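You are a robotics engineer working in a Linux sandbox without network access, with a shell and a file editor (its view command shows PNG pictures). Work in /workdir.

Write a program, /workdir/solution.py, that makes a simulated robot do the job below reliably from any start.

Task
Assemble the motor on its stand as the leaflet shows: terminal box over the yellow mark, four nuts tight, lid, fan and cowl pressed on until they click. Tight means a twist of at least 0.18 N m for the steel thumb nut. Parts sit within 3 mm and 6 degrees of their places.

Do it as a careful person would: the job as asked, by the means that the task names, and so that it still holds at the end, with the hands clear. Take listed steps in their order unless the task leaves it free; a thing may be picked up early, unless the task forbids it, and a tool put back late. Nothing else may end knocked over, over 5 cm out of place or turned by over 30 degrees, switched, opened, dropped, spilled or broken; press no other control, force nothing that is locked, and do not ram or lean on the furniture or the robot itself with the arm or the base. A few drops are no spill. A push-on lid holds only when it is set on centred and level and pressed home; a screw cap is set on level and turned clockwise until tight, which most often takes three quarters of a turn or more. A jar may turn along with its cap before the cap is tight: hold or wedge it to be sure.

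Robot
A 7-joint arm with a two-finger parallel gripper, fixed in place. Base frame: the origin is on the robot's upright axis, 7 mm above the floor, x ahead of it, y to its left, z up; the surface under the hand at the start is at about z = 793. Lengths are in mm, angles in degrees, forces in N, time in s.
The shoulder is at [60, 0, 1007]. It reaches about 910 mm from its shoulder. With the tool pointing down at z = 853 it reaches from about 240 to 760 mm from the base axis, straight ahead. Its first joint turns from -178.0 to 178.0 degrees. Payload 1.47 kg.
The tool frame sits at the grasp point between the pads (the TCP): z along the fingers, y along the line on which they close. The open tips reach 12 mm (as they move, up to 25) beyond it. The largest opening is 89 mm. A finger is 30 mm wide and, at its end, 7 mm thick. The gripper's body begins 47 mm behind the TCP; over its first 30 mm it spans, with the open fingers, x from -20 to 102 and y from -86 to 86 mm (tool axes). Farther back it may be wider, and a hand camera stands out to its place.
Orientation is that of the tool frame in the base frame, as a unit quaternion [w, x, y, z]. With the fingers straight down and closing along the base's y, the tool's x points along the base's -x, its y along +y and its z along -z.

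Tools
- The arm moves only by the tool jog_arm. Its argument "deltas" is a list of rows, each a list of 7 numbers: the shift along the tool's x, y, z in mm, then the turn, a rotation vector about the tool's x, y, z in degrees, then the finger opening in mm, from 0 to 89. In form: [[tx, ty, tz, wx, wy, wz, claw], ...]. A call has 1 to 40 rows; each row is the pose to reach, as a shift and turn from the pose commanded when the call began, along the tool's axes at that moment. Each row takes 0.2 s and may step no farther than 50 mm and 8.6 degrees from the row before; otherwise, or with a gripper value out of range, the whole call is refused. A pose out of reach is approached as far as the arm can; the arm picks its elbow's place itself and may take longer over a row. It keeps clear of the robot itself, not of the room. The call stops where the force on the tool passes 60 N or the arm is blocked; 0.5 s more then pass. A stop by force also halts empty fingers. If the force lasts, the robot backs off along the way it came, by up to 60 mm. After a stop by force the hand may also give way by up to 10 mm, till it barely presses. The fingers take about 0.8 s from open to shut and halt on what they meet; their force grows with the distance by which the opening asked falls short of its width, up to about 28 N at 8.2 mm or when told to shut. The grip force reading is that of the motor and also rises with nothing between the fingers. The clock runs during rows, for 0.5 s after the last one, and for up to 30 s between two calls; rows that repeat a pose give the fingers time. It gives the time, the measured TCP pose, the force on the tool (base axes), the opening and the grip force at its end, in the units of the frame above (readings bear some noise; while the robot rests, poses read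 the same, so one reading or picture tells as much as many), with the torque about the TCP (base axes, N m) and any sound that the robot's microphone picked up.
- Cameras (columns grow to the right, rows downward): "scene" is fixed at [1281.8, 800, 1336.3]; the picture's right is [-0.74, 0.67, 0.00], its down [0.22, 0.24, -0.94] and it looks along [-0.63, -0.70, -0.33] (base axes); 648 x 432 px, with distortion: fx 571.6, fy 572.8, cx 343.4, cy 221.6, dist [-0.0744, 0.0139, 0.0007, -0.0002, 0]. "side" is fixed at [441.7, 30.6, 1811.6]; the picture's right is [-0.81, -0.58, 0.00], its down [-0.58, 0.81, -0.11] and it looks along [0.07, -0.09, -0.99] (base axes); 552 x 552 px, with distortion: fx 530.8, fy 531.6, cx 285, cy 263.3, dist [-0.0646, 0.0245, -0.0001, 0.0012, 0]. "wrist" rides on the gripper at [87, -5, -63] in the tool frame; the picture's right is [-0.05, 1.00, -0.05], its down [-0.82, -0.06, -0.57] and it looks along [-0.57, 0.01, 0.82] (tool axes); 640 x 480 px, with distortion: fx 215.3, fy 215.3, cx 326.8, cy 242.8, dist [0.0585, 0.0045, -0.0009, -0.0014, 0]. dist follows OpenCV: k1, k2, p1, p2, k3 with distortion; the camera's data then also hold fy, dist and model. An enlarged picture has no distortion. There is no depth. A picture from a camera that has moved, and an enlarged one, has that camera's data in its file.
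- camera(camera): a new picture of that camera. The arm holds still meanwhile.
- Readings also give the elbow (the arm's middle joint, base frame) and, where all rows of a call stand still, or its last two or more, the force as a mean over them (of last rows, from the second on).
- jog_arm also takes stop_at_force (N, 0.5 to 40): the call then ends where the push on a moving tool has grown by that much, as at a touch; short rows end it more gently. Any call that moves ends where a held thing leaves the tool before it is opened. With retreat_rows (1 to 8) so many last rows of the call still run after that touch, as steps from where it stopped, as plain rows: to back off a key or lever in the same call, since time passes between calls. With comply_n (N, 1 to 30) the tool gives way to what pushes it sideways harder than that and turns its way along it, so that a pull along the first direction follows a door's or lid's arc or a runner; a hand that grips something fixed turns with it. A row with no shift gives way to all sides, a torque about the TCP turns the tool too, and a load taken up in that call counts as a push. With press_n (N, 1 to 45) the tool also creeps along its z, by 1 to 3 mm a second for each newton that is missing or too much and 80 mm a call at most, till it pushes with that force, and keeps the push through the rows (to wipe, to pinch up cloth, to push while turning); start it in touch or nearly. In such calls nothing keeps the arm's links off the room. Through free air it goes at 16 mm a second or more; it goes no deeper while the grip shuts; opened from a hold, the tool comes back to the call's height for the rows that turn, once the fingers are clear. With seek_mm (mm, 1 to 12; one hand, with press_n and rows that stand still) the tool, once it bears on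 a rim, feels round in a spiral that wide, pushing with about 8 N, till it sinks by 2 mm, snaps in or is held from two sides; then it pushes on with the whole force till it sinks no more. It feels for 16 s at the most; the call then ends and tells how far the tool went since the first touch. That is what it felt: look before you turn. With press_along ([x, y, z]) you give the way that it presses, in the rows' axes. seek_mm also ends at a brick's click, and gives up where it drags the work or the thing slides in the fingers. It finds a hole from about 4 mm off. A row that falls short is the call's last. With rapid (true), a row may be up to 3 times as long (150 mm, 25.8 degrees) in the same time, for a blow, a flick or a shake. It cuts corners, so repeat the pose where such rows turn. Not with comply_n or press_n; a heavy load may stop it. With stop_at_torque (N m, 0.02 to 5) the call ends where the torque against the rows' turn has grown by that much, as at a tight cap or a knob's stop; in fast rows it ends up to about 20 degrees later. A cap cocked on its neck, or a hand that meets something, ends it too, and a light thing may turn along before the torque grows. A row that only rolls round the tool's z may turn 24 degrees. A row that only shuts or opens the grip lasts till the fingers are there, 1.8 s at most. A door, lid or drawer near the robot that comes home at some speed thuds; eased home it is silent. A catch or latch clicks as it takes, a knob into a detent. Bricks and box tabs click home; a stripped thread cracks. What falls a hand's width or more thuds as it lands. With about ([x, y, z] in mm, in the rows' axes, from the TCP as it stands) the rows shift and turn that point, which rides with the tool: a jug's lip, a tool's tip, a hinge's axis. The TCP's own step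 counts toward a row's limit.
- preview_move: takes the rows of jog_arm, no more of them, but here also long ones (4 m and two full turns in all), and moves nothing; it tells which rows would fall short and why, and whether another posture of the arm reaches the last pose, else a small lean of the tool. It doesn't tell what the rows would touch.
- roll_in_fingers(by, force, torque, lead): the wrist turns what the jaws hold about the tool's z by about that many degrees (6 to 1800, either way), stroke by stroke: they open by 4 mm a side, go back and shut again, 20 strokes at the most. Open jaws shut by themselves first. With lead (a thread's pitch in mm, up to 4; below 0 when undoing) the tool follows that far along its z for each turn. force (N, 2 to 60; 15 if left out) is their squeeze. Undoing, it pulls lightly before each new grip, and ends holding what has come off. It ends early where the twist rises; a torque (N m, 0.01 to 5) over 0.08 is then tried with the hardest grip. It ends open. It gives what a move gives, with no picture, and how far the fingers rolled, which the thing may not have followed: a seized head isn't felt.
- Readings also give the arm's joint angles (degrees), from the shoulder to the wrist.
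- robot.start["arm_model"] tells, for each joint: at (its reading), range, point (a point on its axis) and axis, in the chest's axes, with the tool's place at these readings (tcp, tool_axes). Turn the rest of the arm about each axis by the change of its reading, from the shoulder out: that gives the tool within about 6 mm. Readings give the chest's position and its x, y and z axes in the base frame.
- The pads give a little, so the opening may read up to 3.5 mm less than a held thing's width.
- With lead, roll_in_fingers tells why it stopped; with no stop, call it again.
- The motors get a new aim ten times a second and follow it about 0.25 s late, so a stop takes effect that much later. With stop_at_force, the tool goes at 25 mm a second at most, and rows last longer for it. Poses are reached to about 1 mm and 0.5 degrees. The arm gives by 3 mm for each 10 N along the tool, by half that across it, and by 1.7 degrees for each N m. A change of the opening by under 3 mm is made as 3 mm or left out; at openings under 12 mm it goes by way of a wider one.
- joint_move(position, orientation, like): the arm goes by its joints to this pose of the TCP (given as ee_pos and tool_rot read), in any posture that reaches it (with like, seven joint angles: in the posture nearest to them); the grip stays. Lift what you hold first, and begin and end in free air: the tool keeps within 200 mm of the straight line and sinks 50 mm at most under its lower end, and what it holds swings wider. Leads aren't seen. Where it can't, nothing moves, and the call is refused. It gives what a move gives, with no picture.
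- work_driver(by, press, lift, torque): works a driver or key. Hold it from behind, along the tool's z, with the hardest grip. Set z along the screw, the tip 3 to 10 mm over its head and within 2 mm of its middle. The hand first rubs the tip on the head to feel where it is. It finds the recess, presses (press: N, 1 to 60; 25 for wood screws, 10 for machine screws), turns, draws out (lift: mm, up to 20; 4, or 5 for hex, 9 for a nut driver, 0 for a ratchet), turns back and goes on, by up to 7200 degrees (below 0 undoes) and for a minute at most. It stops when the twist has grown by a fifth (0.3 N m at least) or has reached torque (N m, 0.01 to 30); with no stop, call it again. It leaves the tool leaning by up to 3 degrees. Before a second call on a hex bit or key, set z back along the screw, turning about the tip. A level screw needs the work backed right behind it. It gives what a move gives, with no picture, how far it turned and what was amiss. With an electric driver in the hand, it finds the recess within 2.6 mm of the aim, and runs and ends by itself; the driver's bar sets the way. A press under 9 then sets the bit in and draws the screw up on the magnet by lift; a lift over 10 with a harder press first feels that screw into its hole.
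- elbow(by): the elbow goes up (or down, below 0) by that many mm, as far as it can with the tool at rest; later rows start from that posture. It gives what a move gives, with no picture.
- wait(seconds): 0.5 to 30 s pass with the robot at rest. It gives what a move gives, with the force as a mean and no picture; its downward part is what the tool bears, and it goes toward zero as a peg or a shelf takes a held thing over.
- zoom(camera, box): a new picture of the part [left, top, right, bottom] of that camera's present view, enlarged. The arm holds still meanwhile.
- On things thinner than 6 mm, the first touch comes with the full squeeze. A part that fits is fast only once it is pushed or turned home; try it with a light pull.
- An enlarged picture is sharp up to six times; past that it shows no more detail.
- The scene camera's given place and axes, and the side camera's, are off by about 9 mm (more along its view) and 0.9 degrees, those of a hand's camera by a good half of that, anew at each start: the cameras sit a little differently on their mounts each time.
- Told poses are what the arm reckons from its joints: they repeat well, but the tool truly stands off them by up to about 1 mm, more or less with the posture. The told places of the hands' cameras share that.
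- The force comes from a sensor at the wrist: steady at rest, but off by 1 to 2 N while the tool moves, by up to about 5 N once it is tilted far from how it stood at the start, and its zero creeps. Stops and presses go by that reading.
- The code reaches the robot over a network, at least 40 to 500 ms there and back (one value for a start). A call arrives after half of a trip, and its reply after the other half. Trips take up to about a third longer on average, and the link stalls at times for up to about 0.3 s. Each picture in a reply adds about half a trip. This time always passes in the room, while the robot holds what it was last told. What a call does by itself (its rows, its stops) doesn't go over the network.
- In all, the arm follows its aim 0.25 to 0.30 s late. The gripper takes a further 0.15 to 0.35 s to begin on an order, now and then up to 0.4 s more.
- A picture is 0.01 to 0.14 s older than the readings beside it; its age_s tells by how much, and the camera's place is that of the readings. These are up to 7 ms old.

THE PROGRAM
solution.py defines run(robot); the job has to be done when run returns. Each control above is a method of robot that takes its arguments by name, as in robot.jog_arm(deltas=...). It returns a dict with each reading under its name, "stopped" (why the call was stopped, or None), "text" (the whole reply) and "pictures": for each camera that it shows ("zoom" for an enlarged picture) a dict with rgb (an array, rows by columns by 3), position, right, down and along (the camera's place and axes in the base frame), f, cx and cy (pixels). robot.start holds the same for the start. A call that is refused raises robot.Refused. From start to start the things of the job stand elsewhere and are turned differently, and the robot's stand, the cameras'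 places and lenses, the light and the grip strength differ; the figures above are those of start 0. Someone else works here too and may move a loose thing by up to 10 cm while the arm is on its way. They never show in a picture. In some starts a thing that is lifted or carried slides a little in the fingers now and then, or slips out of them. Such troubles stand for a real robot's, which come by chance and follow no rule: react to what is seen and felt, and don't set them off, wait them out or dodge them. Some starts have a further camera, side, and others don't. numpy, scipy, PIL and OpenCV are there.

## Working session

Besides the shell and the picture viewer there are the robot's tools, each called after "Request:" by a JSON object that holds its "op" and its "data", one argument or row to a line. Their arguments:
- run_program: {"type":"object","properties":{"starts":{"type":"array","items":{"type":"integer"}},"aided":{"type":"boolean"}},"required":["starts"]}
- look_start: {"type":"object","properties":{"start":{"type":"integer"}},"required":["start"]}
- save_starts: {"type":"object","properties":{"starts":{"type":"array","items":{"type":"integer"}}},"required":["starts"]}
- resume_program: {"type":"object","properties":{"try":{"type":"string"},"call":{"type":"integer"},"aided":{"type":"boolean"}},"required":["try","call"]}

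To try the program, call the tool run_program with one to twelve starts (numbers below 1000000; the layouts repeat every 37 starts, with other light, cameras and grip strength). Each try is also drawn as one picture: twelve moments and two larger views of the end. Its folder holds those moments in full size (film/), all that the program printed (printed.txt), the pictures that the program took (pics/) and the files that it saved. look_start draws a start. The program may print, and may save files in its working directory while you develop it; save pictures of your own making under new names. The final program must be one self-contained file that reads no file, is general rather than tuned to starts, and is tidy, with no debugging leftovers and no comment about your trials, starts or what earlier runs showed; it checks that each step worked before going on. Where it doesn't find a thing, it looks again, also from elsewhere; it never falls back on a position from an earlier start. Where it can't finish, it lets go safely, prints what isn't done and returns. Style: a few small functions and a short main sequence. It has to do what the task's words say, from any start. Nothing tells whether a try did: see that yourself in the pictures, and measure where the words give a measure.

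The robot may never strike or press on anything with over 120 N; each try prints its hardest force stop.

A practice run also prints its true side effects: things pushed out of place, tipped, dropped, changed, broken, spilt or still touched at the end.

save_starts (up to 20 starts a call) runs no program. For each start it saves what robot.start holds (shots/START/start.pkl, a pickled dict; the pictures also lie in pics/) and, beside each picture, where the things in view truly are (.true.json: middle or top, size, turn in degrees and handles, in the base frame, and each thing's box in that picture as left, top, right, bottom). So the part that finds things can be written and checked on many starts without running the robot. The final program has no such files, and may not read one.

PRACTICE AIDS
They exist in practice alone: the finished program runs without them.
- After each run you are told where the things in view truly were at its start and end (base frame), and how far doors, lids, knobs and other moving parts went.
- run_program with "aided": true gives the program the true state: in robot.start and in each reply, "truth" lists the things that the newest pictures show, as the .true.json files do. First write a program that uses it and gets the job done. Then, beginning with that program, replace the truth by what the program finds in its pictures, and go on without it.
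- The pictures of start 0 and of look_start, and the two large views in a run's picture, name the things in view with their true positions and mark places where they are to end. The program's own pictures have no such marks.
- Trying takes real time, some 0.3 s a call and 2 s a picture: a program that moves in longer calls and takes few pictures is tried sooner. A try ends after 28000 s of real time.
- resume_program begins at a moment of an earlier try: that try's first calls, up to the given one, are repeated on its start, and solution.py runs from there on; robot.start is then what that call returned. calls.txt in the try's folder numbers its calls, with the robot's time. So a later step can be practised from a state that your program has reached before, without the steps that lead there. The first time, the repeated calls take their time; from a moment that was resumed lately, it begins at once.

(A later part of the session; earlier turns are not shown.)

```bash
cd /workdir && ls -la . src dev tools runs && cat src/10_geometry.py src/20_shapes.py
```

```text
.:
total 76
drwxr-xr-x 10 agent agent  4096 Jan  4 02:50 .
drwxr-xr-x 22 root  root   4096 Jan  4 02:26 ..
drwxr-xr-x  2 agent agent  4096 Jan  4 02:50 dev
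drwxr-xr-x  2 agent agent  4096 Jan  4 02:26 pics
drwxr-xr-x  8 agent agent  4096 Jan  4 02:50 runs
drwxr-xr-x 42 agent agent  4096 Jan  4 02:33 shots
-rw-r--r--  1 agent agent 33181 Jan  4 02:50 solution.py
drwxr-xr-x  2 agent agent  4096 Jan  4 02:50 src
drwxr-xr-x  3 agent agent  4096 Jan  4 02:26 start0
drwxr-xr-x  2 agent agent  4096 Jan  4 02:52 tmp
drwxr-xr-x  2 agent agent  4096 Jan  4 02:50 tools

dev:
total 28
drwxr-xr-x  2 agent agent 4096 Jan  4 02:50 .
drwxr-xr-x 10 agent agent 4096 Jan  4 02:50 ..
-rw-r--r--  1 agent agent 4330 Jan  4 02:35 base0.py
-rw-r--r--  1 agent agent 2153 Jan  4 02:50 dbg.py
-rw-r--r--  1 agent agent 4301 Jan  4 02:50 exp1.py

runs:
total 32
drwxr-xr-x  8 agent agent 4096 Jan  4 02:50 .
drwxr-xr-x 10 agent agent 4096 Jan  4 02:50 ..
drwxr-xr-x  4 agent agent 4096 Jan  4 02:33 003_start0
drwxr-xr-x  4 agent agent 4096 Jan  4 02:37 004_start26
drwxr-xr-x  4 agent agent 4096 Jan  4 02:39 005_start26
drwxr-xr-x  4 agent agent 4096 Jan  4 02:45 006_start26
drwxr-xr-x  4 agent agent 4096 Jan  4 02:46 007_start26
drwxr-xr-x  5 agent agent 4096 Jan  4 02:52 008_start26

src:
total 40
drwxr-xr-x  2 agent agent 4096 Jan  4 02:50 .
drwxr-xr-x 10 agent agent 4096 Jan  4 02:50 ..
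-rw-r--r--  1 agent agent 2014 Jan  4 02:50 10_geometry.py
-rw-r--r--  1 agent agent 9205 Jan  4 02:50 20_shapes.py
-rw-r--r--  1 agent agent 8119 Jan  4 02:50 30_vision.py
-rw-r--r--  1 agent agent 6287 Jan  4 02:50 40_arm.py

tools:
total 72
drwxr-xr-x  2 agent agent 4096 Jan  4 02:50 .
drwxr-xr-x 10 agent agent 4096 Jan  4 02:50 ..
-rwxr-xr-x  1 agent agent  134 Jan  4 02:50 build.sh
-rw-r--r--  1 agent agent 1228 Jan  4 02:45 m_hand.py
-rw-r--r--  1 agent agent 3407 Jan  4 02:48 m_hold.py
-rw-r--r--  1 agent agent 1842 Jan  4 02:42 m_p2.py
-rw-r--r--  1 agent agent 4173 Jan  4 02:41 m_parts.py
-rw-r--r--  1 agent agent 1507 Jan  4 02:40 m_stand.py
-rw-r--r--  1 agent agent  974 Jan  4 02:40 m_stand0.py
-rw-r--r--  1 agent agent 1669 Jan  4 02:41 m_stand2.py
-rw-r--r--  1 agent agent 4817 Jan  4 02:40 meas.py
-rw-r--r--  1 agent agent  764 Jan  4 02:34 mont.py
-rw-r--r--  1 agent agent 1145 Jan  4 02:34 ortho.py
-rw-r--r--  1 agent agent 1029 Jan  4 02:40 q.pkl
-rw-r--r--  1 agent agent 1057 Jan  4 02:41 q2.pkl
-rw-r--r--  1 agent agent  369 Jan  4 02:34 truth.py
"""Assembles the motor on its stand, in the order of the leaflet.

Things are found by matching their edges in the wrist camera's pictures. Poses are 4 x 4 matrices in
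the base frame; lengths are in mm, angles in degrees, forces in N.
"""
from dataclasses import dataclass
from itertools import product

import cv2
import numpy as np
from scipy.spatial.transform import Rotation


class Trouble(Exception):
    """A step did not go as it should."""


# ---------------------------------------------------------------- poses

UP = np.array([0.0, 0.0, 1.0])


def motion(six):
    """The pose for a shift followed by a rotation vector."""
    pose = np.eye(4)
    pose[:3, :3] = cv2.Rodrigues(np.radians(np.array(six[3:], float)))[0]
    pose[:3, 3] = six[:3]
    return pose


def six_of(pose):
    return np.r_[pose[:3, 3], Rotation.from_matrix(pose[:3, :3]).as_rotvec(degrees=True)]


def shift(x=0.0, y=0.0, z=0.0):
    return motion([x, y, z, 0, 0, 0])


def turn(x=0.0, y=0.0, z=0.0):
    return motion([0, 0, 0, x, y, z])


def inverse(pose):
    return np.linalg.inv(pose)


def carry(pose, points):
    return np.asarray(points, float) @ pose[:3, :3].T + pose[:3, 3]


def about(point, change):
    """The change, made about a point instead of the origin."""
    return shift(*point) @ change @ shift(*-np.asarray(point, float))


def norm(vectors):
    return np.sqrt(np.sum(np.square(vectors), axis=-1))


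def unit(vectors):
    return vectors / (norm(vectors)[..., None] + 1e-9)


def wrap(angle, period=360.0):
    return (angle + period / 2) % period - period / 2


def heading(vector):
    return np.degrees(np.arctan2(vector[1], vector[0]))


def angle_between(a, b):
    return np.degrees(np.arctan2(norm(np.cross(a, b)), np.dot(a, b)))


def grid(centre, radius, step):
    """Points of a level disc."""
    ticks = np.arange(-(radius // step), radius // step + 1) * step
    points = np.stack(np.meshgrid(ticks, ticks, [0.0]), -1).reshape(-1, 3)
    return centre + points[norm(points) <= radius]
# ---------------------------------------------------------------- shapes

# An edge is a row: point, tangent, the side it is seen from, rod radius, colour channel, polarity.
# Its tone tells what the inner (left) side has more of; polarity 0 takes either way.
ANY, LIGHT, DARK = (0, 0), (0, 1), (0, -1)
RED, NOT_RED, BLUE, NOT_BLUE, YELLOW = (1, 1), (1, -1), (2, 1), (2, -1), (2, -1)
CHANNELS = np.array([[1 / 3, 1 / 3, 1 / 3], [0.5, -0.5, 0], [-0.25, -0.25, 0.5]], np.float32)
STUDS = [(36.8 * a, 36.8 * b) for a, b in ((1, 1), (-1, -1), (-1, 1), (1, -1))]


def ring(radius, z, tone, at=(0, 0), side=0, count=32):
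    """A level circle; side 1 is seen on its near half only, side -1 on its far half."""
    angles = (np.arange(count) + 0.3) * 2 * np.pi / count
    return [[at[0] + radius * c, at[1] + radius * s, z, -s, c, 0, side * c, side * s, 0, 0, *tone]
            for c, s in zip(np.cos(angles), np.sin(angles))]


def stroke(start, end, tone, side=0, count=6, rod=0.0):
    start, end = np.array(start, float), np.array(end, float)
    along = unit(end - start)
    return [[*(start + (end - start) * (k + 0.5) / count), *along, *(side * np.cross(along, UP)), rod, *tone]
            for k in range(count)]


def outline(corners, z, tone, side=0, count=6):
    """A level polygon, anticlockwise."""
    return [edge for a, b in zip(corners, [*corners[1:], corners[0]])
            for edge in stroke([*a, z], [*b, z], tone, side, count)]


def oblong(half_x, half_y, z, tone, at=(0, 0), side=0, count=6):
    corners = [(at[0] + a * half_x, at[1] + b * half_y) for a, b in ((-1, -1), (1, -1), (1, 1), (-1, 1))]
    return outline(corners, z, tone, side, count)


def flanks(radius, low, high, tone, at=(0, 0), count=6):
    """The two outlines of an upright cylinder."""
    ends = [*at, low], [*at, high]
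    return stroke(*ends, tone, 0, count, radius) + stroke(*ends[::-1], tone, 0, count, radius)


def turned(edges, rotation):
    edges = np.array(edges, float)
    edges[:, :9] = carry(rotation, edges[:, :9].reshape(-1, 3)).reshape(-1, 9)
    return edges.tolist()


# A solid is an upright prism: middle x and y, half sizes, corner radius, lower and upper z.
def block(half_x, half_y, low, high, at=(0, 0)):
    return [*at, half_x, half_y, 0, low, high]


def drum(radius, low, high, at=(0, 0)):
    return [*at, 0, 0, radius, low, high]


def distance_to(solids, points):
    """The signed distance of each point from the nearest of the solids."""
    nearest = np.full(points.shape[:-1], np.inf)
    for x, y, half_x, half_y, radius, low, high in solids:
        dx, dy = np.abs(points[..., 0] - x) - half_x, np.abs(points[..., 1] - y) - half_y
        across = np.hypot(np.maximum(dx, 0), np.maximum(dy, 0)) + np.minimum(np.maximum(dx, dy), 0) - radius
        along = np.maximum(low - points[..., 2], points[..., 2] - high)
        outside = np.hypot(np.maximum(across, 0), np.maximum(along, 0))
        nearest = np.minimum(nearest, outside + np.minimum(np.maximum(across, along), 0))
    return nearest


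def skin_of(solids, step=4.0):
    """Points on the tops and sides of the solids."""
    def ticks(low, high):
        return np.linspace(low, high, int(np.ceil((high - low) / step)) + 1)

    points = []
    for x, y, half_x, half_y, radius, low, high in solids:
        if radius:
            rim = [(radius * np.cos(a), radius * np.sin(a)) for a in ticks(0, 3 * np.pi * radius) / radius / 1.5]
            top = grid(np.zeros(3), radius, step)[:, :2]
        else:
            top = list(product(ticks(-half_x, half_x), ticks(-half_y, half_y)))
            rim = [(a, b) for a, b in top if abs(a) == half_x or abs(b) == half_y]
        points += [(x + a, y + b, high) for a, b in top]
        points += [(x + a, y + b, z) for a, b in rim for z in ticks(low, high)]
    return np.array(points, float)


class Shape:
    """A kind of thing, upright on its origin. It looks the same after a turn by period (0: any turn)."""

    def __init__(self, name, period, solids, edges, lean=0):
        self.name, self.period, self.solids = name, period, solids
        self.edges = np.random.default_rng(0).permutation(np.array(turned(edges, turn(x=lean)), np.float32))
        self.skin = carry(turn(x=lean), skin_of(solids, 10.0 if lean else 4.0))
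        self.middle = np.array([0, 0, self.skin[:, 2].max() / 2])
        self.radius = norm(self.skin - self.middle).max()


STAND = Shape(
    "stand", 360,
    [block(66, 70, 0, 14), block(46, 46, 14, 47), drum(29.5, 47, 51)] + [drum(3, 47, 144, at) for at in STUDS],
    oblong(35.1, 8.1, 14, YELLOW, (0, -58.95), count=10) + oblong(46.1, 46.1, 46.55, BLUE, side=-1, count=12)
    + ring(29.5, 50.8, NOT_BLUE) + ring(25.8, 53, BLUE) + ring(19.1, 56, NOT_BLUE) + ring(6.8, 51.1, DARK, count=16)
    + sum((flanks(2.97, 60, 120, ANY, at, 5) for at in STUDS), []))
HOLDER = Shape(
    "rotor holder", 90, [block(25, 25, 0, 5), drum(13, 5, 43.3)],
    ring(13, 43.3, ANY) + ring(5.5, 43.1, DARK, count=24) + flanks(13, 8, 40, ANY)
    + oblong(25, 25, 4.5, ANY, side=-1) + oblong(25, 25, 0.5, ANY, side=1))
LEAFLET = Shape(
    "leaflet", 360, [block(210, 152, -3, 0, (0, 157))],
    oblong(32, 34, 0, DARK, (121, 51), count=8) + ring(8, 0, DARK, (-131.5, 90), count=10)
    + ring(8.5, 0, DARK, (-161.5, 68), count=8) + stroke([-73, 31, 0], [-33, 17, 0], DARK)
    + stroke([-33, 17, 0], [-8.5, 41, 0], DARK) + stroke([-32, 92, 0], [-48, 92, 0], DARK, count=3)
    + stroke([-189, 202, 0], [-153, 191.5, 0], DARK) + stroke([-153, 191.5, 0], [-133.5, 213, 0], DARK), lean=60)
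BEARING = Shape(
    "ball bearing", 0, [drum(15, 0, 9)],
    ring(12.22, 9, RED, count=40) + ring(8.02, 9, NOT_RED) + ring(6.06, 9, ANY, count=12))
STATOR = Shape(
    "stator", 360, [drum(35.4, 0, 80), block(20, 16, 34, 46, (0, -53)), block(17, 13, 46, 53.5, (0, -53))],
    ring(29.9, 79.8, ANY, count=40) + ring(33, 79.8, ANY, side=-1) + flanks(35.3, 5, 75, ANY)
    + oblong(17.1, 13.1, 53.4, DARK, (0, -53), -1, 8) + oblong(20, 16, 40.3, DARK, (0, -53), 1, 8))
BOARD = Shape(
    "terminal board", 180, [block(14, 10, 0, 17)] + [drum(1.5, 17, 21.6, (x, 0)) for x in (-8.5, 0, 8.5)],
    oblong(14.05, 10.05, 17, ANY, count=8) + oblong(14, 10, 0, ANY, side=1, count=4)
    + sum((ring(3.05, 18.6, YELLOW, (x, 0), count=14) for x in (-8.5, 0, 8.5)), []))
LID = Shape(
    "terminal box lid", 360, [block(20.2, 16.2, 0, 24.5)],
    outline([(-8.05, -7.05), (8.05, -7.05), (0, 7.1)], 26.2, YELLOW, count=10)
    + oblong(20, 16, 25.4, DARK, side=-1, count=10) + oblong(20.25, 16.25, 0, DARK, side=1, count=8))
ROTOR = Shape(
    "rotor", 0, [drum(4.8, 0, 138.5), drum(7, 38, 95), drum(18.5, 44, 88)],
    flanks(18.55, 49, 83, DARK, count=10) + flanks(4.8, 3, 37, ANY, count=8) + flanks(4.8, 97, 135, ANY, count=8)
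    + ring(18.5, 49, DARK, side=1) + ring(18.5, 83, LIGHT, side=1))
SHIELD = Shape(
    "end shield", 90,
    [drum(33, 0, 17.2), drum(31, 17, 18.8)] + [drum(9, 6.5, 12.7, (k * x, k * y)) for x, y in STUDS for k in (0.75, 1)],
    ring(5.95, 18.75, NOT_BLUE, side=1, count=16) + ring(33, 17.15, BLUE, side=-1, count=40)
    + sum((ring(3.73, 12.7, ANY, at, count=10) + ring(8.95, 12.7, BLUE, at, -1, 14)
           + ring(8.95, 6.55, BLUE, at, 1, 14) for at in STUDS), []))
NUT = Shape(
    "thumb nut", 0, [drum(7, 0, 5), drum(11.7, 5, 15.3)],
    ring(3.3, 16, DARK) + ring(11.2, 15.8, ANY) + ring(11.7, 5.3, ANY, side=1, count=20))
FAN = Shape(
    "cooling fan", 45, [drum(29, 0, 2), drum(9, 2, 23.4), block(28.5, 0.8, 2, 10.3), block(0.8, 28.5, 2, 10.3)],
    ring(9.03, 23, ANY, side=-1) + ring(8.3, 24, ANY, side=1) + ring(29.05, 1.9, ANY) + flanks(9.05, 12, 22, ANY, count=3)
    + sum((turned(stroke([11, y, 10.35], [28, y, 10.35], ANY, count=3), turn(z=angle))
           for angle in range(0, 360, 45) for y in (-0.82, 0.82)), []))
COWL = Shape(
    "fan cowl", 0, [drum(35.4, 0, 38)],
    ring(35.47, 37.9, BLUE, side=-1, count=48) + ring(35.4, 0, BLUE, side=1) + flanks(35.45, 3, 36, BLUE)
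    + ring(28.97, 39.4, NOT_BLUE, side=1) + ring(23.6, 39.4, BLUE, side=-1) + ring(20.45, 39.4, NOT_BLUE, side=1)
    + ring(15.07, 39.4, BLUE, side=-1, count=20))


@dataclass(eq=False)
class Thing:
    shape: Shape
    pose: np.ndarray

    @property
    def middle(self):
        return carry(self.pose, self.shape.middle)

    @property
    def skin(self):
        return carry(self.pose, self.shape.skin)


def tip_reach(opening):
    """How far the finger tips stand beyond the TCP: they swing on 55 mm links."""
    return np.sqrt(55 ** 2 - (opening / 2 - 9) ** 2) - 30


def hand_solids(opening):
    """The fingers, their links, the body, the camera and the wrist, in the tool frame."""
    tip, inner = tip_reach(opening), opening / 2
    finger = [(15.5, 7, 14, 0), (15.5, 14, 41, 14), (15.5, 18, 52, 40), (13, 25, 58, 50), (13, 32, 72, 57),
              (7, 53 - 0.11 * opening, 110, 66)]
    return [block(half_x, thick / 2, tip - back, tip - front, (0, side * (inner + thick / 2)))
            for half_x, thick, back, front in finger for side in (-1, 1)] + [
        block(23, 51, -80, -47), block(38, 51, -150, -80), block(27, 16, -128, -68, (-28, 0)),
        block(42, 20, -130, -50, (70, 0)), drum(48, -295, -150)]
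```

```bash
cd /workdir && cat src/30_vision.py src/40_arm.py
```

```text
# ---------------------------------------------------------------- pictures

def camera_pose(picture):
    axes = np.column_stack([picture["right"], picture["down"], picture["along"]])
    return motion([*picture["position"], *Rotation.from_matrix(axes).as_rotvec(degrees=True)])


class View:
    """An undistorted picture, with its camera and the (pose, solids) pairs that may block its sight."""

    def __init__(self, picture, correction, screens):
        self.told = camera_pose(picture)
        self.pose = self.told @ correction
        self.focal, self.centre = picture["f"], complex(picture["cx"], picture["cy"])
        self.tones = np.log(picture["rgb"].astype(np.float32) + 20) @ CHANNELS.T
        self.screens = screens
        self.picture = picture  #DBG

    def project(self, points):
        """Pixels as complex numbers: column + i row."""
        seen = carry(inverse(self.pose), points)
        return (seen[..., 0] + 1j * seen[..., 1]) / np.maximum(seen[..., 2], 1) * self.focal + self.centre

    def shows(self, pixels, margin=2):
        rows, columns = self.tones.shape[:2]
        return ((pixels.real >= margin) & (pixels.real < columns - 1 - margin)
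                & (pixels.imag >= margin) & (pixels.imag < rows - 1 - margin))

    def scale_at(self, point):
        """Pixels to the mm."""
        return self.focal / max(carry(inverse(self.pose), point)[2], 30)

    def slopes(self, blur):
        """The gradient of each channel as a complex number, levelling off at 1 on a clear edge."""
        smooth = cv2.GaussianBlur(self.tones, (0, 0), blur)
        slope = (cv2.Sobel(smooth, -1, 1, 0) + 1j * cv2.Sobel(smooth, -1, 0, 1)) * np.float32(blur / 8)
        return slope / (np.abs(slope) + np.array([0.02, 0.04, 0.04], np.float32))

    def blocked(self, points, screens):
        """Which points lie behind one of the screens."""
        steps = np.r_[0.8, 1.6, np.arange(2.5, 40, 1.5), np.arange(40, 420, 3.0)]
        sight = self.pose[:3, 3] - points
        steps = steps[steps < norm(sight).max() - 30]
        rays = points[:, None] + unit(sight)[:, None] * np.minimum(steps, norm(sight)[:, None] - 30)[..., None]
        hidden = np.zeros(len(points), bool)
        for pose, solids in screens:
            hidden |= (distance_to(solids, carry(inverse(pose), rays)) < -0.35).any(axis=1)
        return hidden


def sample(image, pixels):
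    return cv2.remap(image, pixels.real.astype(np.float32), pixels.imag.astype(np.float32), cv2.INTER_LINEAR,
                     borderMode=cv2.BORDER_REPLICATE)


def trace(view, poses, edges):
    """Pixels, inward normals and visibility of the edges, for poses in the camera's frame."""
    axes = np.swapaxes(poses[..., :3, :3], -1, -2)
    points = edges[:, 0:3] @ axes + poses[..., None, :3, 3]
    tangents, sides, rods = edges[:, 3:6] @ axes, edges[:, 6:9] @ axes, edges[:, 9:10]
    if rods.any():
        toward = np.sum(points * tangents, -1, keepdims=True) * tangents - points
        lean = np.minimum(rods / (norm(toward)[..., None] + 1e-6), 1)
        toward = unit(toward)
        points = points + rods * (lean * toward + np.sqrt(1 - lean ** 2) * np.cross(tangents, toward))
    flat = (points[..., 0] + 1j * points[..., 1]) / np.maximum(points[..., 2], 1)
    along = tangents[..., 0] + 1j * tangents[..., 1] - flat * tangents[..., 2]
    pixels = flat * view.focal + view.centre
    return pixels, -1j * along / (np.abs(along) + 1e-9), np.sum(sides * points, -1) <= 0, points


def edges_in_sight(view, shape, pose):
    pixels, _, facing, points = trace(view, inverse(view.pose) @ pose, shape.edges)
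    hidden = view.blocked(carry(view.pose, points), view.screens + [(pose, shape.solids)] * (shape is not LEAFLET))
    return shape.edges[facing & view.shows(pixels) & ~hidden]


def nearest_edges(view, pixels, normals, edges, span):
    """The best edge of the picture within span pixels along each normal, and how clear it is (0 to 1)."""
    offsets = np.linspace(-1, 1, 25)
    gap = max(0.8, span / 10)
    smooth = cv2.GaussianBlur(view.tones, (0, 0), gap)
    line = pixels[:, None] + normals[:, None] * offsets * span
    rows = np.arange(len(edges))
    rise = sum(sample(smooth, line + normals[:, None] * (gap + aside)) - sample(smooth, line - normals[:, None] * (gap - aside))
               for aside in (-2j, 0, 2j))[rows, :, edges[:, 10].astype(int)] / 3
    rise = np.where(edges[:, 11:12] == 0, np.abs(rise), np.maximum(rise * edges[:, 11:12], 0))
    before, here, after = rise[:, :-2], rise[:, 1:-1], rise[:, 2:]
    clear = np.where((here >= before) & (here > after), here ** 2 / (here ** 2 + 0.02 ** 2), 0)
    best = (clear * here ** 0.3 * (1 - 0.6 * offsets[1:-1] ** 2)).argmax(axis=1)
    before, here, after = before[rows, best], here[rows, best], after[rows, best]
    between = np.clip((after - before) / (2 * (2 * here - before - after) + 1e-9), -0.5, 0.5)
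    return line[rows, best + 1] + normals * between * span / 12, clear[rows, best]


def adjust(shape, views, relative, spread, spans):
    """Finds the values for which relative(values, view), the pose in the camera, fits the pictures.

    spread is how far each value is likely to be from 0. Gives the values and the share of edges matched.
    """
    spread = np.array(spread, float)
    values, free = np.zeros(len(spread)), np.flatnonzero(spread)
    sights = [(view, edges_in_sight(view, shape, view.pose @ relative(values, view))) for view in views]
    sights = [(view, edges) for view, edges in sights if len(edges) >= 12]
    if not sights:
        return values, 0.0
    for span in spans:
        misses, slopes, weights = [], [], []
        for view, edges in sights:
            pixels, normals, _, points = trace(view, relative(values, view), edges)
            scale = view.focal / max(np.median(points[:, 2]), 30)
            found, clear = nearest_edges(view, pixels, normals, edges, max(span * scale, 2))
            nudged = [trace(view, relative(values + 0.01 * np.eye(len(values))[k], view), edges)[0] for k in free]
            slopes.append(((np.array(nudged) - pixels) / normals).real.T / 0.01 / scale)
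            misses.append(((found - pixels) / normals).real / scale)
            weights.append(clear)
        miss, slope, clear = np.concatenate(misses), np.concatenate(slopes), np.concatenate(weights)
        step, slack = np.zeros(len(free)), max(span / 4, 0.4 / scale)
        for widen in (3, 2, 1, 1, 1):
            weight = clear / (1 + ((miss - slope @ step) / (slack * widen)) ** 2) ** 2 / (2 * slack) ** 2
            step = np.linalg.solve(slope.T @ (slope * weight[:, None]) + np.diag(spread[free] ** -2),
                                   slope.T @ (weight * miss) - values[free] / spread[free] ** 2)
        values[free] += step
    return values, float(np.mean(clear * (np.abs(miss - slope @ step) < max(0.4, 0.8 / scale))))


def fit(shape, pose, views, spread, span=3.0):
    """Refines a pose. spread tells how far it may be off along and about the base's axes."""
    for spans in ((span, span, span / 2), (min(span, 1.5), 1.0, 0.7, 0.7)):
        middle, start = carry(pose, shape.middle), pose
        values, match = adjust(shape, views, lambda six, view: inverse(view.pose) @ about(middle, motion(six)) @ start,
                               spread, spans)
        pose = about(middle, motion(values)) @ start
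    DBG.fit(shape, pose, views, match)  #DBG
    return pose, match


def calibrate(stand, views, correction):
    """The stand's pose and the correction to the camera's told pose that fit all views together."""
    for spans in ((6, 6, 4, 4, 3, 2), (2, 1.5, 1, 0.7, 0.7)):
        def relative(values, view):
            return inverse(view.told @ correction @ motion(values[6:])) @ stand @ motion(values[:6])

        values, match = adjust(STAND, views, relative, [20, 20, 20, 0, 0, 10, 5, 5, 5, 0.7, 0.7, 0.7], spans)
        stand, correction = stand @ motion(values[:6]), correction @ motion(values[6:])
    for view in views:
        view.pose = view.told @ correction
    DBG.fit(STAND, stand, views, match)  #DBG
    return stand, correction, match
# ---------------------------------------------------------------- the arm

SHOULDER = np.array([60.0, 0.0, 1007.0])
UPPER_ARM, FOREARM, WRIST_OFFSET, HAND_LENGTH = 297.7, 351.2, 76.0, 246.7
FULL_STRETCH, ROLL_LIMIT, WIDE_OPEN = 642.0, 165.0, 89.0
DOWN = turn(x=180)


def bearing_of(point):
    return heading(point - SHOULDER)


def stretch_of(tool):
    """The distance from shoulder to wrist that a pose of the tool takes."""
    hub = carry(inverse(tool), SHOULDER) + [0, 0, HAND_LENGTH]
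    return np.hypot(hub[2], norm(hub[:2]) - WRIST_OFFSET)


def posture_of(tool):
    """The elbow, the wrist and the last joint's angle for a pose of the tool, with the elbow up."""
    axis = tool[:3, 2]
    hub = tool[:3, 3] - HAND_LENGTH * axis
    outward = hub - SHOULDER
    offset = unit(outward - (outward @ axis) * axis)
    for _ in range(4):
        wrist = hub - WRIST_OFFSET * offset
        line, span = unit(wrist - SHOULDER), min(norm(wrist - SHOULDER), UPPER_ARM + FOREARM - 1)
        across = unit(np.cross(UP, line))
        run = (span ** 2 + UPPER_ARM ** 2 - FOREARM ** 2) / (2 * span)
        elbow = SHOULDER + run * line + np.sqrt(max(UPPER_ARM ** 2 - run ** 2, 0)) * np.cross(line, across)
        forearm = carry(turn(*12.75 * across), unit(wrist - elbow))
        bend = forearm - (forearm @ axis) * axis
        offset = unit(0.15 * offset + bend * np.sign(bend @ offset))
    return elbow, wrist, -heading(offset @ tool[:3, :3])


def attitude_of(tool, last_joint=None):
    """The tool's lean (two numbers) and roll, seen from the shoulder."""
    local = turn(z=-bearing_of(tool[:3, 3])) @ tool
    lean = unit(np.cross(-UP, local[:3, 2])) * angle_between(-UP, local[:3, 2])
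    near = -(posture_of(tool)[2] if last_joint is None else last_joint)
    return np.r_[lean[:2], near + wrap(heading((turn(*-lean) @ local)[:3, 0]) - near)]


def tool_at(point, attitude):
    point = np.asarray(point, float)
    return shift(*point) @ turn(z=bearing_of(point)) @ turn(*attitude[:2]) @ turn(z=attitude[2]) @ DOWN


def within_reach(tool):
    """The pose, leaning outward as far as the arm's length calls for."""
    axis = unit(np.cross(tool[:3, 3] - SHOULDER, UP))
    for _ in range(70):
        if stretch_of(tool) <= FULL_STRETCH:
            break
        tool = about(tool[:3, 3], turn(*axis)) @ tool
    return tool


def steps_between(start, end, step=45.0, swing=8.0):
    six = six_of(inverse(start) @ end)
    count = int(max(norm(six[:3]) / step, norm(six[3:]) / swing)) + 1
    return [start @ motion(six * (k + 1) / count) for k in range(count)]


class Arm:
    """Moves the tool to poses in the base frame, keeping track of the pose that is commanded (aim)."""

    def __init__(self, robot):
        self.robot = robot
        self.note(robot.start)
        self.reset_aim()
        self.claw = min(self.opening, WIDE_OPEN)
        self.clicks = 0

    def note(self, reply):
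        w, x, y, z = reply["tool_rot"]
        self.pose = motion([*reply["ee_pos"], *Rotation.from_quat([x, y, z, w]).as_rotvec(degrees=True)])
        self.force = np.array(reply.get("mean force", reply["contact_force"]))
        self.torque = np.array(reply["ft_torque"])
        self.opening, self.joints, self.text = reply["opening"], reply["joint angles"], reply["text"]
        self.stopped = bool(reply["stopped"])

    def reset_aim(self):
        self.aim, self.readings = self.pose, 1

    def rows_for(self, poses):
        return [[*map(float, six_of(inverse(self.aim) @ pose)), float(self.claw)] for pose in poses]

    def jog(self, poses, **options):
        """One call through these poses. Tells whether it came to their end."""
        self.note(self.robot.jog_arm(deltas=self.rows_for(poses), **options))
        self.clicks += "click" in self.text
        if self.stopped or "out of reach" in self.text or "press_n" in options:
            self.reset_aim()
            return False
        self.aim = poses[-1]
        return True

    def follow(self, poses, step=45.0):
        """Goes through the poses in free air."""
        path = [pose for start, end in zip([self.aim, *poses], poses) for pose in steps_between(start, end, step)]
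        while path:
            wide = [k for k, row in enumerate(self.rows_for(path[:40])) if norm(row[3:6]) > 160]
            count = min(wide + [40])
            if not self.jog(path[:count]):
                raise Trouble("the arm did not get through: " + self.text.splitlines()[-1])
            path = path[count:]
        self.readings += 1
        self.aim = self.aim @ motion(six_of(inverse(self.aim) @ self.pose) / min(self.readings, 6))

    def move(self, pose, step=45.0):
        self.follow([pose], step)

    def rise(self, height, step=45.0):
        self.follow([within_reach(shift(z=height * share) @ self.aim) for share in (0.5, 1)], step)

    def route(self, goal, height):
        """Up to that height, across and down, with the last joint kept inside its range."""
        start, end = self.aim[:3, 3], goal[:3, 3]
        first, last = attitude_of(self.aim, self.joints[6]), attitude_of(goal)
        count = int(max(norm(end[:2] - start[:2]) / 40, norm(last - first) / 6.5)) + 1
        low, high = np.r_[start[:2], max(height, start[2])], np.r_[end[:2], max(height, end[2])]
        across = [tool_at(low + (high - low) * share, first + (last - first) * share)
                  for share in np.linspace(0, 1, count + 1)]
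        lift, sink = steps_between(self.aim, across[0])[:-1], steps_between(across[-1], goal)[:-1]
        return [within_reach(pose) for pose in lift + across + sink] + [goal]

    def grip(self, opening):
        self.claw = float(np.clip(opening, 0, WIDE_OPEN))
        self.jog([self.aim] * 3)

    def feel(self, way, force, step=2.0):
        """Moves along a way in the base frame until it meets that force. Tells whether it did."""
        start, readings = self.aim, self.readings
        if self.jog(steps_between(start, shift(*way) @ start, max(step, norm(way) / 39)), stop_at_force=force):
            return False
        if not self.stopped:
            raise Trouble("out of reach")
        along = unit(np.array(way, float))
        self.aim, self.readings = shift(*along * ((self.pose - start)[:3, 3] @ along)) @ start, readings
        return True
```

```bash
cd /workdir && cat dev/dbg.py dev/exp1.py tools/build.sh tools/truth.py tools/mont.py; tail -60 solution.py
```

```text
import os, pickle, time, sys
np.set_printoptions(precision=2, suppress=True, linewidth=200)
class _Dbg:
    n=0; calls=0; on=True; t0=time.time(); truth=None; quiet=0; out='.'
    def log(s,*a): print('[%d]'%s.calls,*a,flush=True)
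    def fit(s,shape,pose,views,match):
        if not s.on or s.quiet: return
        s.n+=1; os.makedirs(s.out+'/fit',exist_ok=True)
        s.log('fit%03d'%s.n,shape.name,pose[:3,3],'yaw %.1f tilt %.1f match %.2f'%(heading(pose[:3,0]),angle_between(pose[:3,2],UP),match))
        for k,v in enumerate(views[-2:]):
            im=v.picture['rgb'][...,::-1].copy(); e=edges_in_sight(v,shape,pose)
            if len(e):
              for u in trace(v,inverse(v.pose)@pose,e)[0]: cv2.circle(im,(int(u.real*16),int(u.imag*16)),22,(0,255,0),-1,cv2.LINE_AA,4)
            cv2.imwrite(s.out+'/fit/%03d_%d_c%d.jpg'%(s.n,k,s.calls),im)
DBG=_Dbg()
_STD=('stopped','text','clock','ee_pos','tool_rot','contact_force','ft_torque','opening','grasp_force','joint angles','elbow',"joints allow a turn about the tool's z of",'chest position','chest axes','truth','pictures','arm_model','mean force')
class Spy:
    def __init__(s,r): s._r=r; s.start=r.start; s.Refused=r.Refused; s._f=open('trace.txt','w'); DBG.truth=r.start.get('truth')
    def __getattr__(s,n):
        f=getattr(s._r,n)
        def g(**kw):
            r=f(**kw); DBG.calls+=1
            if r.get('truth'): DBG.truth=r['truth']
            k={a:b for a,b in kw.items() if a!='deltas'}
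            if 'deltas' in kw: k['n']=len(kw['deltas']); k['d']=np.round(kw['deltas'][-1],1).tolist()
            ex={a:str(b)[:150] for a,b in r.items() if a not in _STD}
            if 'ee_pos' in r:
                print(DBG.calls,n,k,'->',r['clock'],r['ee_pos'],'F',r.get('mean force',r['contact_force']),r['ft_torque'],'o',r['opening'],r['grasp_force'],[round(j) for j in r['joint angles']],ex,file=s._f,flush=True)
                ex={a:b for a,b in ex.items() if 'changed by as much' not in b}
                if ex: DBG.log('   !',n,ex)
            else: print(DBG.calls,n,k,r['text'][:150] if n!='zoom' else '',file=s._f,flush=True)
            return r
        return g
class Eye:
    def __init__(self, robot, arm):
        self.robot, self.arm = robot, arm
        self.lens = robot.camera(camera="wrist")["pictures"]["wrist"]
        self.mount = inverse(arm.pose) @ camera_pose(self.lens)
        self.correction = np.eye(4)
    def view(self, point, radius, screens=()):
        lens = self.lens
        seen = carry(inverse(self.arm.pose @ self.mount @ self.correction), point)
        flat = seen[:2] / seen[2]
        size = np.array(lens["rgb"].shape[1::-1])
        half = size * min(0.5, radius * lens["f"] * norm(seen) / seen[2] ** 2 / size[1])
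        pixel = flat * (1 + lens["dist"][0] * flat @ flat) * lens["f"] + [lens["cx"], lens["cy"]]
        pixel = np.clip(pixel, half, size - half)
        picture = self.robot.zoom(camera="wrist", box=[int(v) for v in np.r_[pixel - half, pixel + half]])["pictures"]["zoom"]
        return View(picture, self.correction, [(self.arm.pose, hand_solids(self.arm.opening)[:13]), *screens])
NAMES={'ball bearing':BEARING,'stator':STATOR,'rotor':ROTOR,'end shield':SHIELD,'terminal board':BOARD,'steel thumb nut':NUT,'terminal box lid':LID,'cooling fan':FAN,'fan cowl':COWL,'motor stand':STAND}
FLAT=[5,5,0,0,0,5]
class X:
    def __init__(s,robot):
        s.r=Spy(robot); s.arm=Arm(s.r); s.eye=Eye(s.r,s.arm)
    def save(s,n): pickle.dump(dict(z0=s.z0,S=s.S,c=s.eye.correction,T=s.T,aim=s.arm.aim,claw=s.arm.claw,x=getattr(s,'x',None)),open('/workdir/tmp/st_%s.pkl'%n,'wb')); DBG.log('saved',n)
    def load(s,n):
        d=pickle.load(open('/workdir/tmp/st_%s.pkl'%n,'rb')); s.z0,s.S,s.eye.correction,s.T,s.arm.aim,s.arm.claw,s.x=[d[k] for k in('z0','S','c','T','aim','claw','x')]; s.arm.readings=6
    def go(s,T,h=200): s.arm.follow(s.arm.route(T,s.z0+h))
    def tp(s,n,k=0):
        t=[t for t in s.T if t['name']==n][k]
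        if n=='rotor': return shift(*t['centre'])@turn(z=t['yaw']-90)@turn(y=90)@shift(z=-69)
        return shift(*t['centre'][:2],s.z0)@turn(z=t['yaw'])@shift(y=16.8*(n=='stator'))
    def begin(s):
        a=s.arm; s.T=s.r.start['truth']; s.z0=800; S=s.tp('motor stand'); V=[]
        for att in ([0,0,150],[0,0,60],[0,-25,0],[25,0,-50],[0,0,-140]):
            T=tool_at(S[:3,3],att); T[:3,3]+=S[:3,3]+[0,0,50]-carry(T@s.eye.mount,[0,-25,270]); s.go(T)
            V.append(s.eye.view(S[:3,3]+[0,0,60],95))
        s.S,s.eye.correction,m=calibrate(S,V,np.eye(4)); s.z0=s.S[2,3]; print(six_of(s.eye.correction),m)
        a.claw=20; s.go(tool_at([200,290,s.z0+35],[0,0,0])); a.feel([0,0,-15],3,1); dz=a.pose[2,3]-25-s.z0; print('dz',dz)
        s.z0+=dz; s.S[2,3]+=dz; s.eye.correction=inverse(s.eye.mount)@shift(z=-dz)@s.eye.mount@s.eye.correction
    def pick(s,n,k,width,level,yaw=None,off=0):
        a=s.arm; sh=NAMES[n]; P=s.tp(n,k)
        def G(P):
            T=tool_at(P[:3,3],[0,0,yaw[0]]) if isinstance(yaw,list) else P@turn(z=yaw)@DOWN
            return shift(z=level+tip_reach(width))@T@shift(x=off)
        a.claw=min(89,width+14); s.go(shift(z=60)@G(P))
        P,m=fit(sh,P,[s.eye.view(carry(P,sh.middle),sh.radius+12)],FLAT)
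        a.move(shift(z=10)@G(P)); a.move(G(P),5); a.grip(0); DBG.log('grip',a.opening,a.force)
        P,m=fit(sh,P,[s.eye.view(carry(P,sh.middle),sh.radius+5)],FLAT); H=inverse(a.pose)@P; print('H',six_of(DOWN@H))
        a.rise(40,20); a.grip(0); DBG.log('lifted',a.opening,a.force,a.torque)
        return H
    def inhand(s,sh,H):
        a=s.arm; P=a.pose@H; v=s.eye.view(carry(P,sh.middle),sh.radius+6)
        P2,m=fit(sh,P,[v],[3,3,3,3,3,3]); print(' slip6',six_of(inverse(P)@P2))
        P2,m=fit(sh,P,[v],[3,3,0,0,0,3]); print(' slip3',six_of(inverse(P)@P2))
    def put(s,sh,H,target,hover,h=200,force=6):
        a=s.arm; T=target@inverse(H); s.go(shift(z=hover)@T,h); s.inhand(sh,H)
        a.feel([0,0,-hover-3],force); a.grip(0); DBG.log('put',sh.name,six_of(inverse(target)@a.pose@H),a.force,a.torque)
    def check(s,sh,target,screens=()):
        v=s.eye.view(carry(target,sh.middle),sh.radius+10,screens); P,m=fit(sh,target,[v],[2,2,2,2,2,2]); print(' check',six_of(inverse(target)@P),[(t['centre'],t['yaw'],t['tilt'],np.array(t['foot_top_z'])-s.z0) for t in DBG.truth if NAMES.get(t['name']) is sh and norm(np.array(t['centre'])-target[:3,3])<90]); return P
    def spin(s,H,yaw): return turn(z=yaw+heading((DOWN@H)[:3,0]))
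#!/bin/bash
cd /workdir; for f in src/[1-4]*.py dev/dbg.py dev/exp1.py; do cat $f; echo; echo; done > solution.py; cat >> solution.py
import json,glob,pickle,os,numpy as np
def truth(s):
    out=[]
    for f in glob.glob(f'/workdir/shots/{s}/pics/*.true.json'):
        for t in json.load(open(f))['things']:
            if not any(o['name']==t['name'] and o['centre']==t['centre'] for o in out): out.append(t)
    return out
def start(s): return pickle.load(open(f'/workdir/shots/{s}/start.pkl','rb'))
import sys, cv2, numpy as np
def mont(ims, cols, w=None):
    if w: ims=[cv2.resize(i,(w,int(i.shape[0]*w/i.shape[1])),interpolation=cv2.INTER_AREA if w<i.shape[1] else cv2.INTER_CUBIC) for i in ims]
    H=max(i.shape[0] for i in ims); W=max(i.shape[1] for i in ims)
    rows=(len(ims)+cols-1)//cols
    out=np.zeros((rows*H,cols*W,3),np.uint8)
    for k,i in enumerate(ims):
        r,c=divmod(k,cols); out[r*H:r*H+i.shape[0],c*W:c*W+i.shape[1]]=i
    return out
if __name__=='__main__':
    out,cols,w=sys.argv[1],int(sys.argv[2]),int(sys.argv[3])
    ims=[]
    for f in sys.argv[4:]:
        i=cv2.imread(f); cv2.putText(i,f.replace('runs/','').replace('pics/','')[-30:],(3,14),0,0.5,(0,255,255),1); ims.append(i)
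    cv2.imwrite(out,mont(ims,cols,w or None))
NAMES={'ball bearing':BEARING,'stator':STATOR,'rotor':ROTOR,'end shield':SHIELD,'terminal board':BOARD,'steel thumb nut':NUT,'terminal box lid':LID,'cooling fan':FAN,'fan cowl':COWL,'motor stand':STAND}
FLAT=[5,5,0,0,0,5]
class X:
    def __init__(s,robot):
        s.r=Spy(robot); s.arm=Arm(s.r); s.eye=Eye(s.r,s.arm)
    def save(s,n): pickle.dump(dict(z0=s.z0,S=s.S,c=s.eye.correction,T=s.T,aim=s.arm.aim,claw=s.arm.claw,x=getattr(s,'x',None)),open('/workdir/tmp/st_%s.pkl'%n,'wb')); DBG.log('saved',n)
    def load(s,n):
        d=pickle.load(open('/workdir/tmp/st_%s.pkl'%n,'rb')); s.z0,s.S,s.eye.correction,s.T,s.arm.aim,s.arm.claw,s.x=[d[k] for k in('z0','S','c','T','aim','claw','x')]; s.arm.readings=6
    def go(s,T,h=200): s.arm.follow(s.arm.route(T,s.z0+h))
    def tp(s,n,k=0):
        t=[t for t in s.T if t['name']==n][k]
        if n=='rotor': return shift(*t['centre'])@turn(z=t['yaw']-90)@turn(y=90)@shift(z=-69)
        return shift(*t['centre'][:2],s.z0)@turn(z=t['yaw'])@shift(y=16.8*(n=='stator'))
    def begin(s):
        a=s.arm; s.T=s.r.start['truth']; s.z0=800; S=s.tp('motor stand'); V=[]
        for att in ([0,0,150],[0,0,60],[0,-25,0],[25,0,-50],[0,0,-140]):
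            T=tool_at(S[:3,3],att); T[:3,3]+=S[:3,3]+[0,0,50]-carry(T@s.eye.mount,[0,-25,270]); s.go(T)
            V.append(s.eye.view(S[:3,3]+[0,0,60],95))
        s.S,s.eye.correction,m=calibrate(S,V,np.eye(4)); s.z0=s.S[2,3]; print(six_of(s.eye.correction),m)
        a.claw=20; s.go(tool_at([200,290,s.z0+35],[0,0,0])); a.feel([0,0,-15],3,1); dz=a.pose[2,3]-25-s.z0; print('dz',dz)
        s.z0+=dz; s.S[2,3]+=dz; s.eye.correction=inverse(s.eye.mount)@shift(z=-dz)@s.eye.mount@s.eye.correction
    def pick(s,n,k,width,level,yaw=None,off=0):
        a=s.arm; sh=NAMES[n]; P=s.tp(n,k)
        def G(P):
            T=tool_at(P[:3,3],[0,0,yaw[0]]) if isinstance(yaw,list) else P@turn(z=yaw)@DOWN
            return shift(z=level+tip_reach(width))@T@shift(x=off)
        a.claw=min(89,width+14); s.go(shift(z=60)@G(P))
        P,m=fit(sh,P,[s.eye.view(carry(P,sh.middle),sh.radius+12)],FLAT)
        a.move(shift(z=10)@G(P)); a.move(G(P),5); a.grip(0); DBG.log('grip',a.opening,a.force)
        P,m=fit(sh,P,[s.eye.view(carry(P,sh.middle),sh.radius+5)],FLAT); H=inverse(a.pose)@P; print('H',six_of(DOWN@H))
        a.rise(40,20); a.grip(0); DBG.log('lifted',a.opening,a.force,a.torque)
        return H
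    def inhand(s,sh,H):
        a=s.arm; P=a.pose@H; v=s.eye.view(carry(P,sh.middle),sh.radius+6)
        P2,m=fit(sh,P,[v],[3,3,3,3,3,3]); print(' slip6',six_of(inverse(P)@P2))
        P2,m=fit(sh,P,[v],[3,3,0,0,0,3]); print(' slip3',six_of(inverse(P)@P2))
    def put(s,sh,H,target,hover,h=200,force=6):
        a=s.arm; T=target@inverse(H); s.go(shift(z=hover)@T,h); s.inhand(sh,H)
        a.feel([0,0,-hover-3],force); a.grip(0); DBG.log('put',sh.name,six_of(inverse(target)@a.pose@H),a.force,a.torque)
    def check(s,sh,target,screens=()):
        v=s.eye.view(carry(target,sh.middle),sh.radius+10,screens); P,m=fit(sh,target,[v],[2,2,2,2,2,2]); print(' check',six_of(inverse(target)@P),[(t['centre'],t['yaw'],t['tilt'],np.array(t['foot_top_z'])-s.z0) for t in DBG.truth if NAMES.get(t['name']) is sh and norm(np.array(t['centre'])-target[:3,3])<90]); return P
    def spin(s,H,yaw): return turn(z=yaw+heading((DOWN@H)[:3,0]))


def run(robot):
    s=X(robot); a=s.arm; s.begin(); S=s.S; s.save('a')
    H=s.pick('ball bearing',1,30,3,[30])
    s.put(BEARING,H,S@shift(z=51)@s.spin(H,90),12); a.grip(38); a.rise(30); s.check(BEARING,S@shift(z=51)); s.save('b')
    H=s.pick('stator',0,71,50,90)
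    s.put(STATOR,H,S@shift(z=47),12,240,10); a.grip(83); a.rise(50); P=s.check(STATOR,S@shift(z=47))
    s.go(S@shift(0,-53,190)@turn(z=-90)@DOWN); P=s.check(STATOR,S@shift(z=47))
    P,m=fit(STATOR,S@shift(z=47),[s.eye.view(carry(P,[0,-30,60]),60)],[.3,.3,0,0,0,3]); s.x=P; s.save('c')
    H=s.pick('terminal board',0,28,7,-90,3)
    s.put(BOARD,H,P@shift(0,-53,46),14); a.grip(36); a.rise(40); s.check(BOARD,P@shift(0,-53,46)); s.save('d')
    H=s.pick('terminal box lid',0,40.5,12,-90,4)
    s.put(LID,H,P@shift(0,-53,46),28); s.save('e')
    for k in range(8):
        a.jog([shift(z=-2)@a.aim]*4); DBG.log(six_of(inverse(P@shift(0,-53,46))@a.pose@H),a.force,a.torque)
        if a.clicks: break
    s.inhand(LID,H); a.move(a.pose); a.grip(48); a.rise(40); s.check(LID,P@shift(0,-53,46)); s.check(STATOR,P); s.save('f')
```

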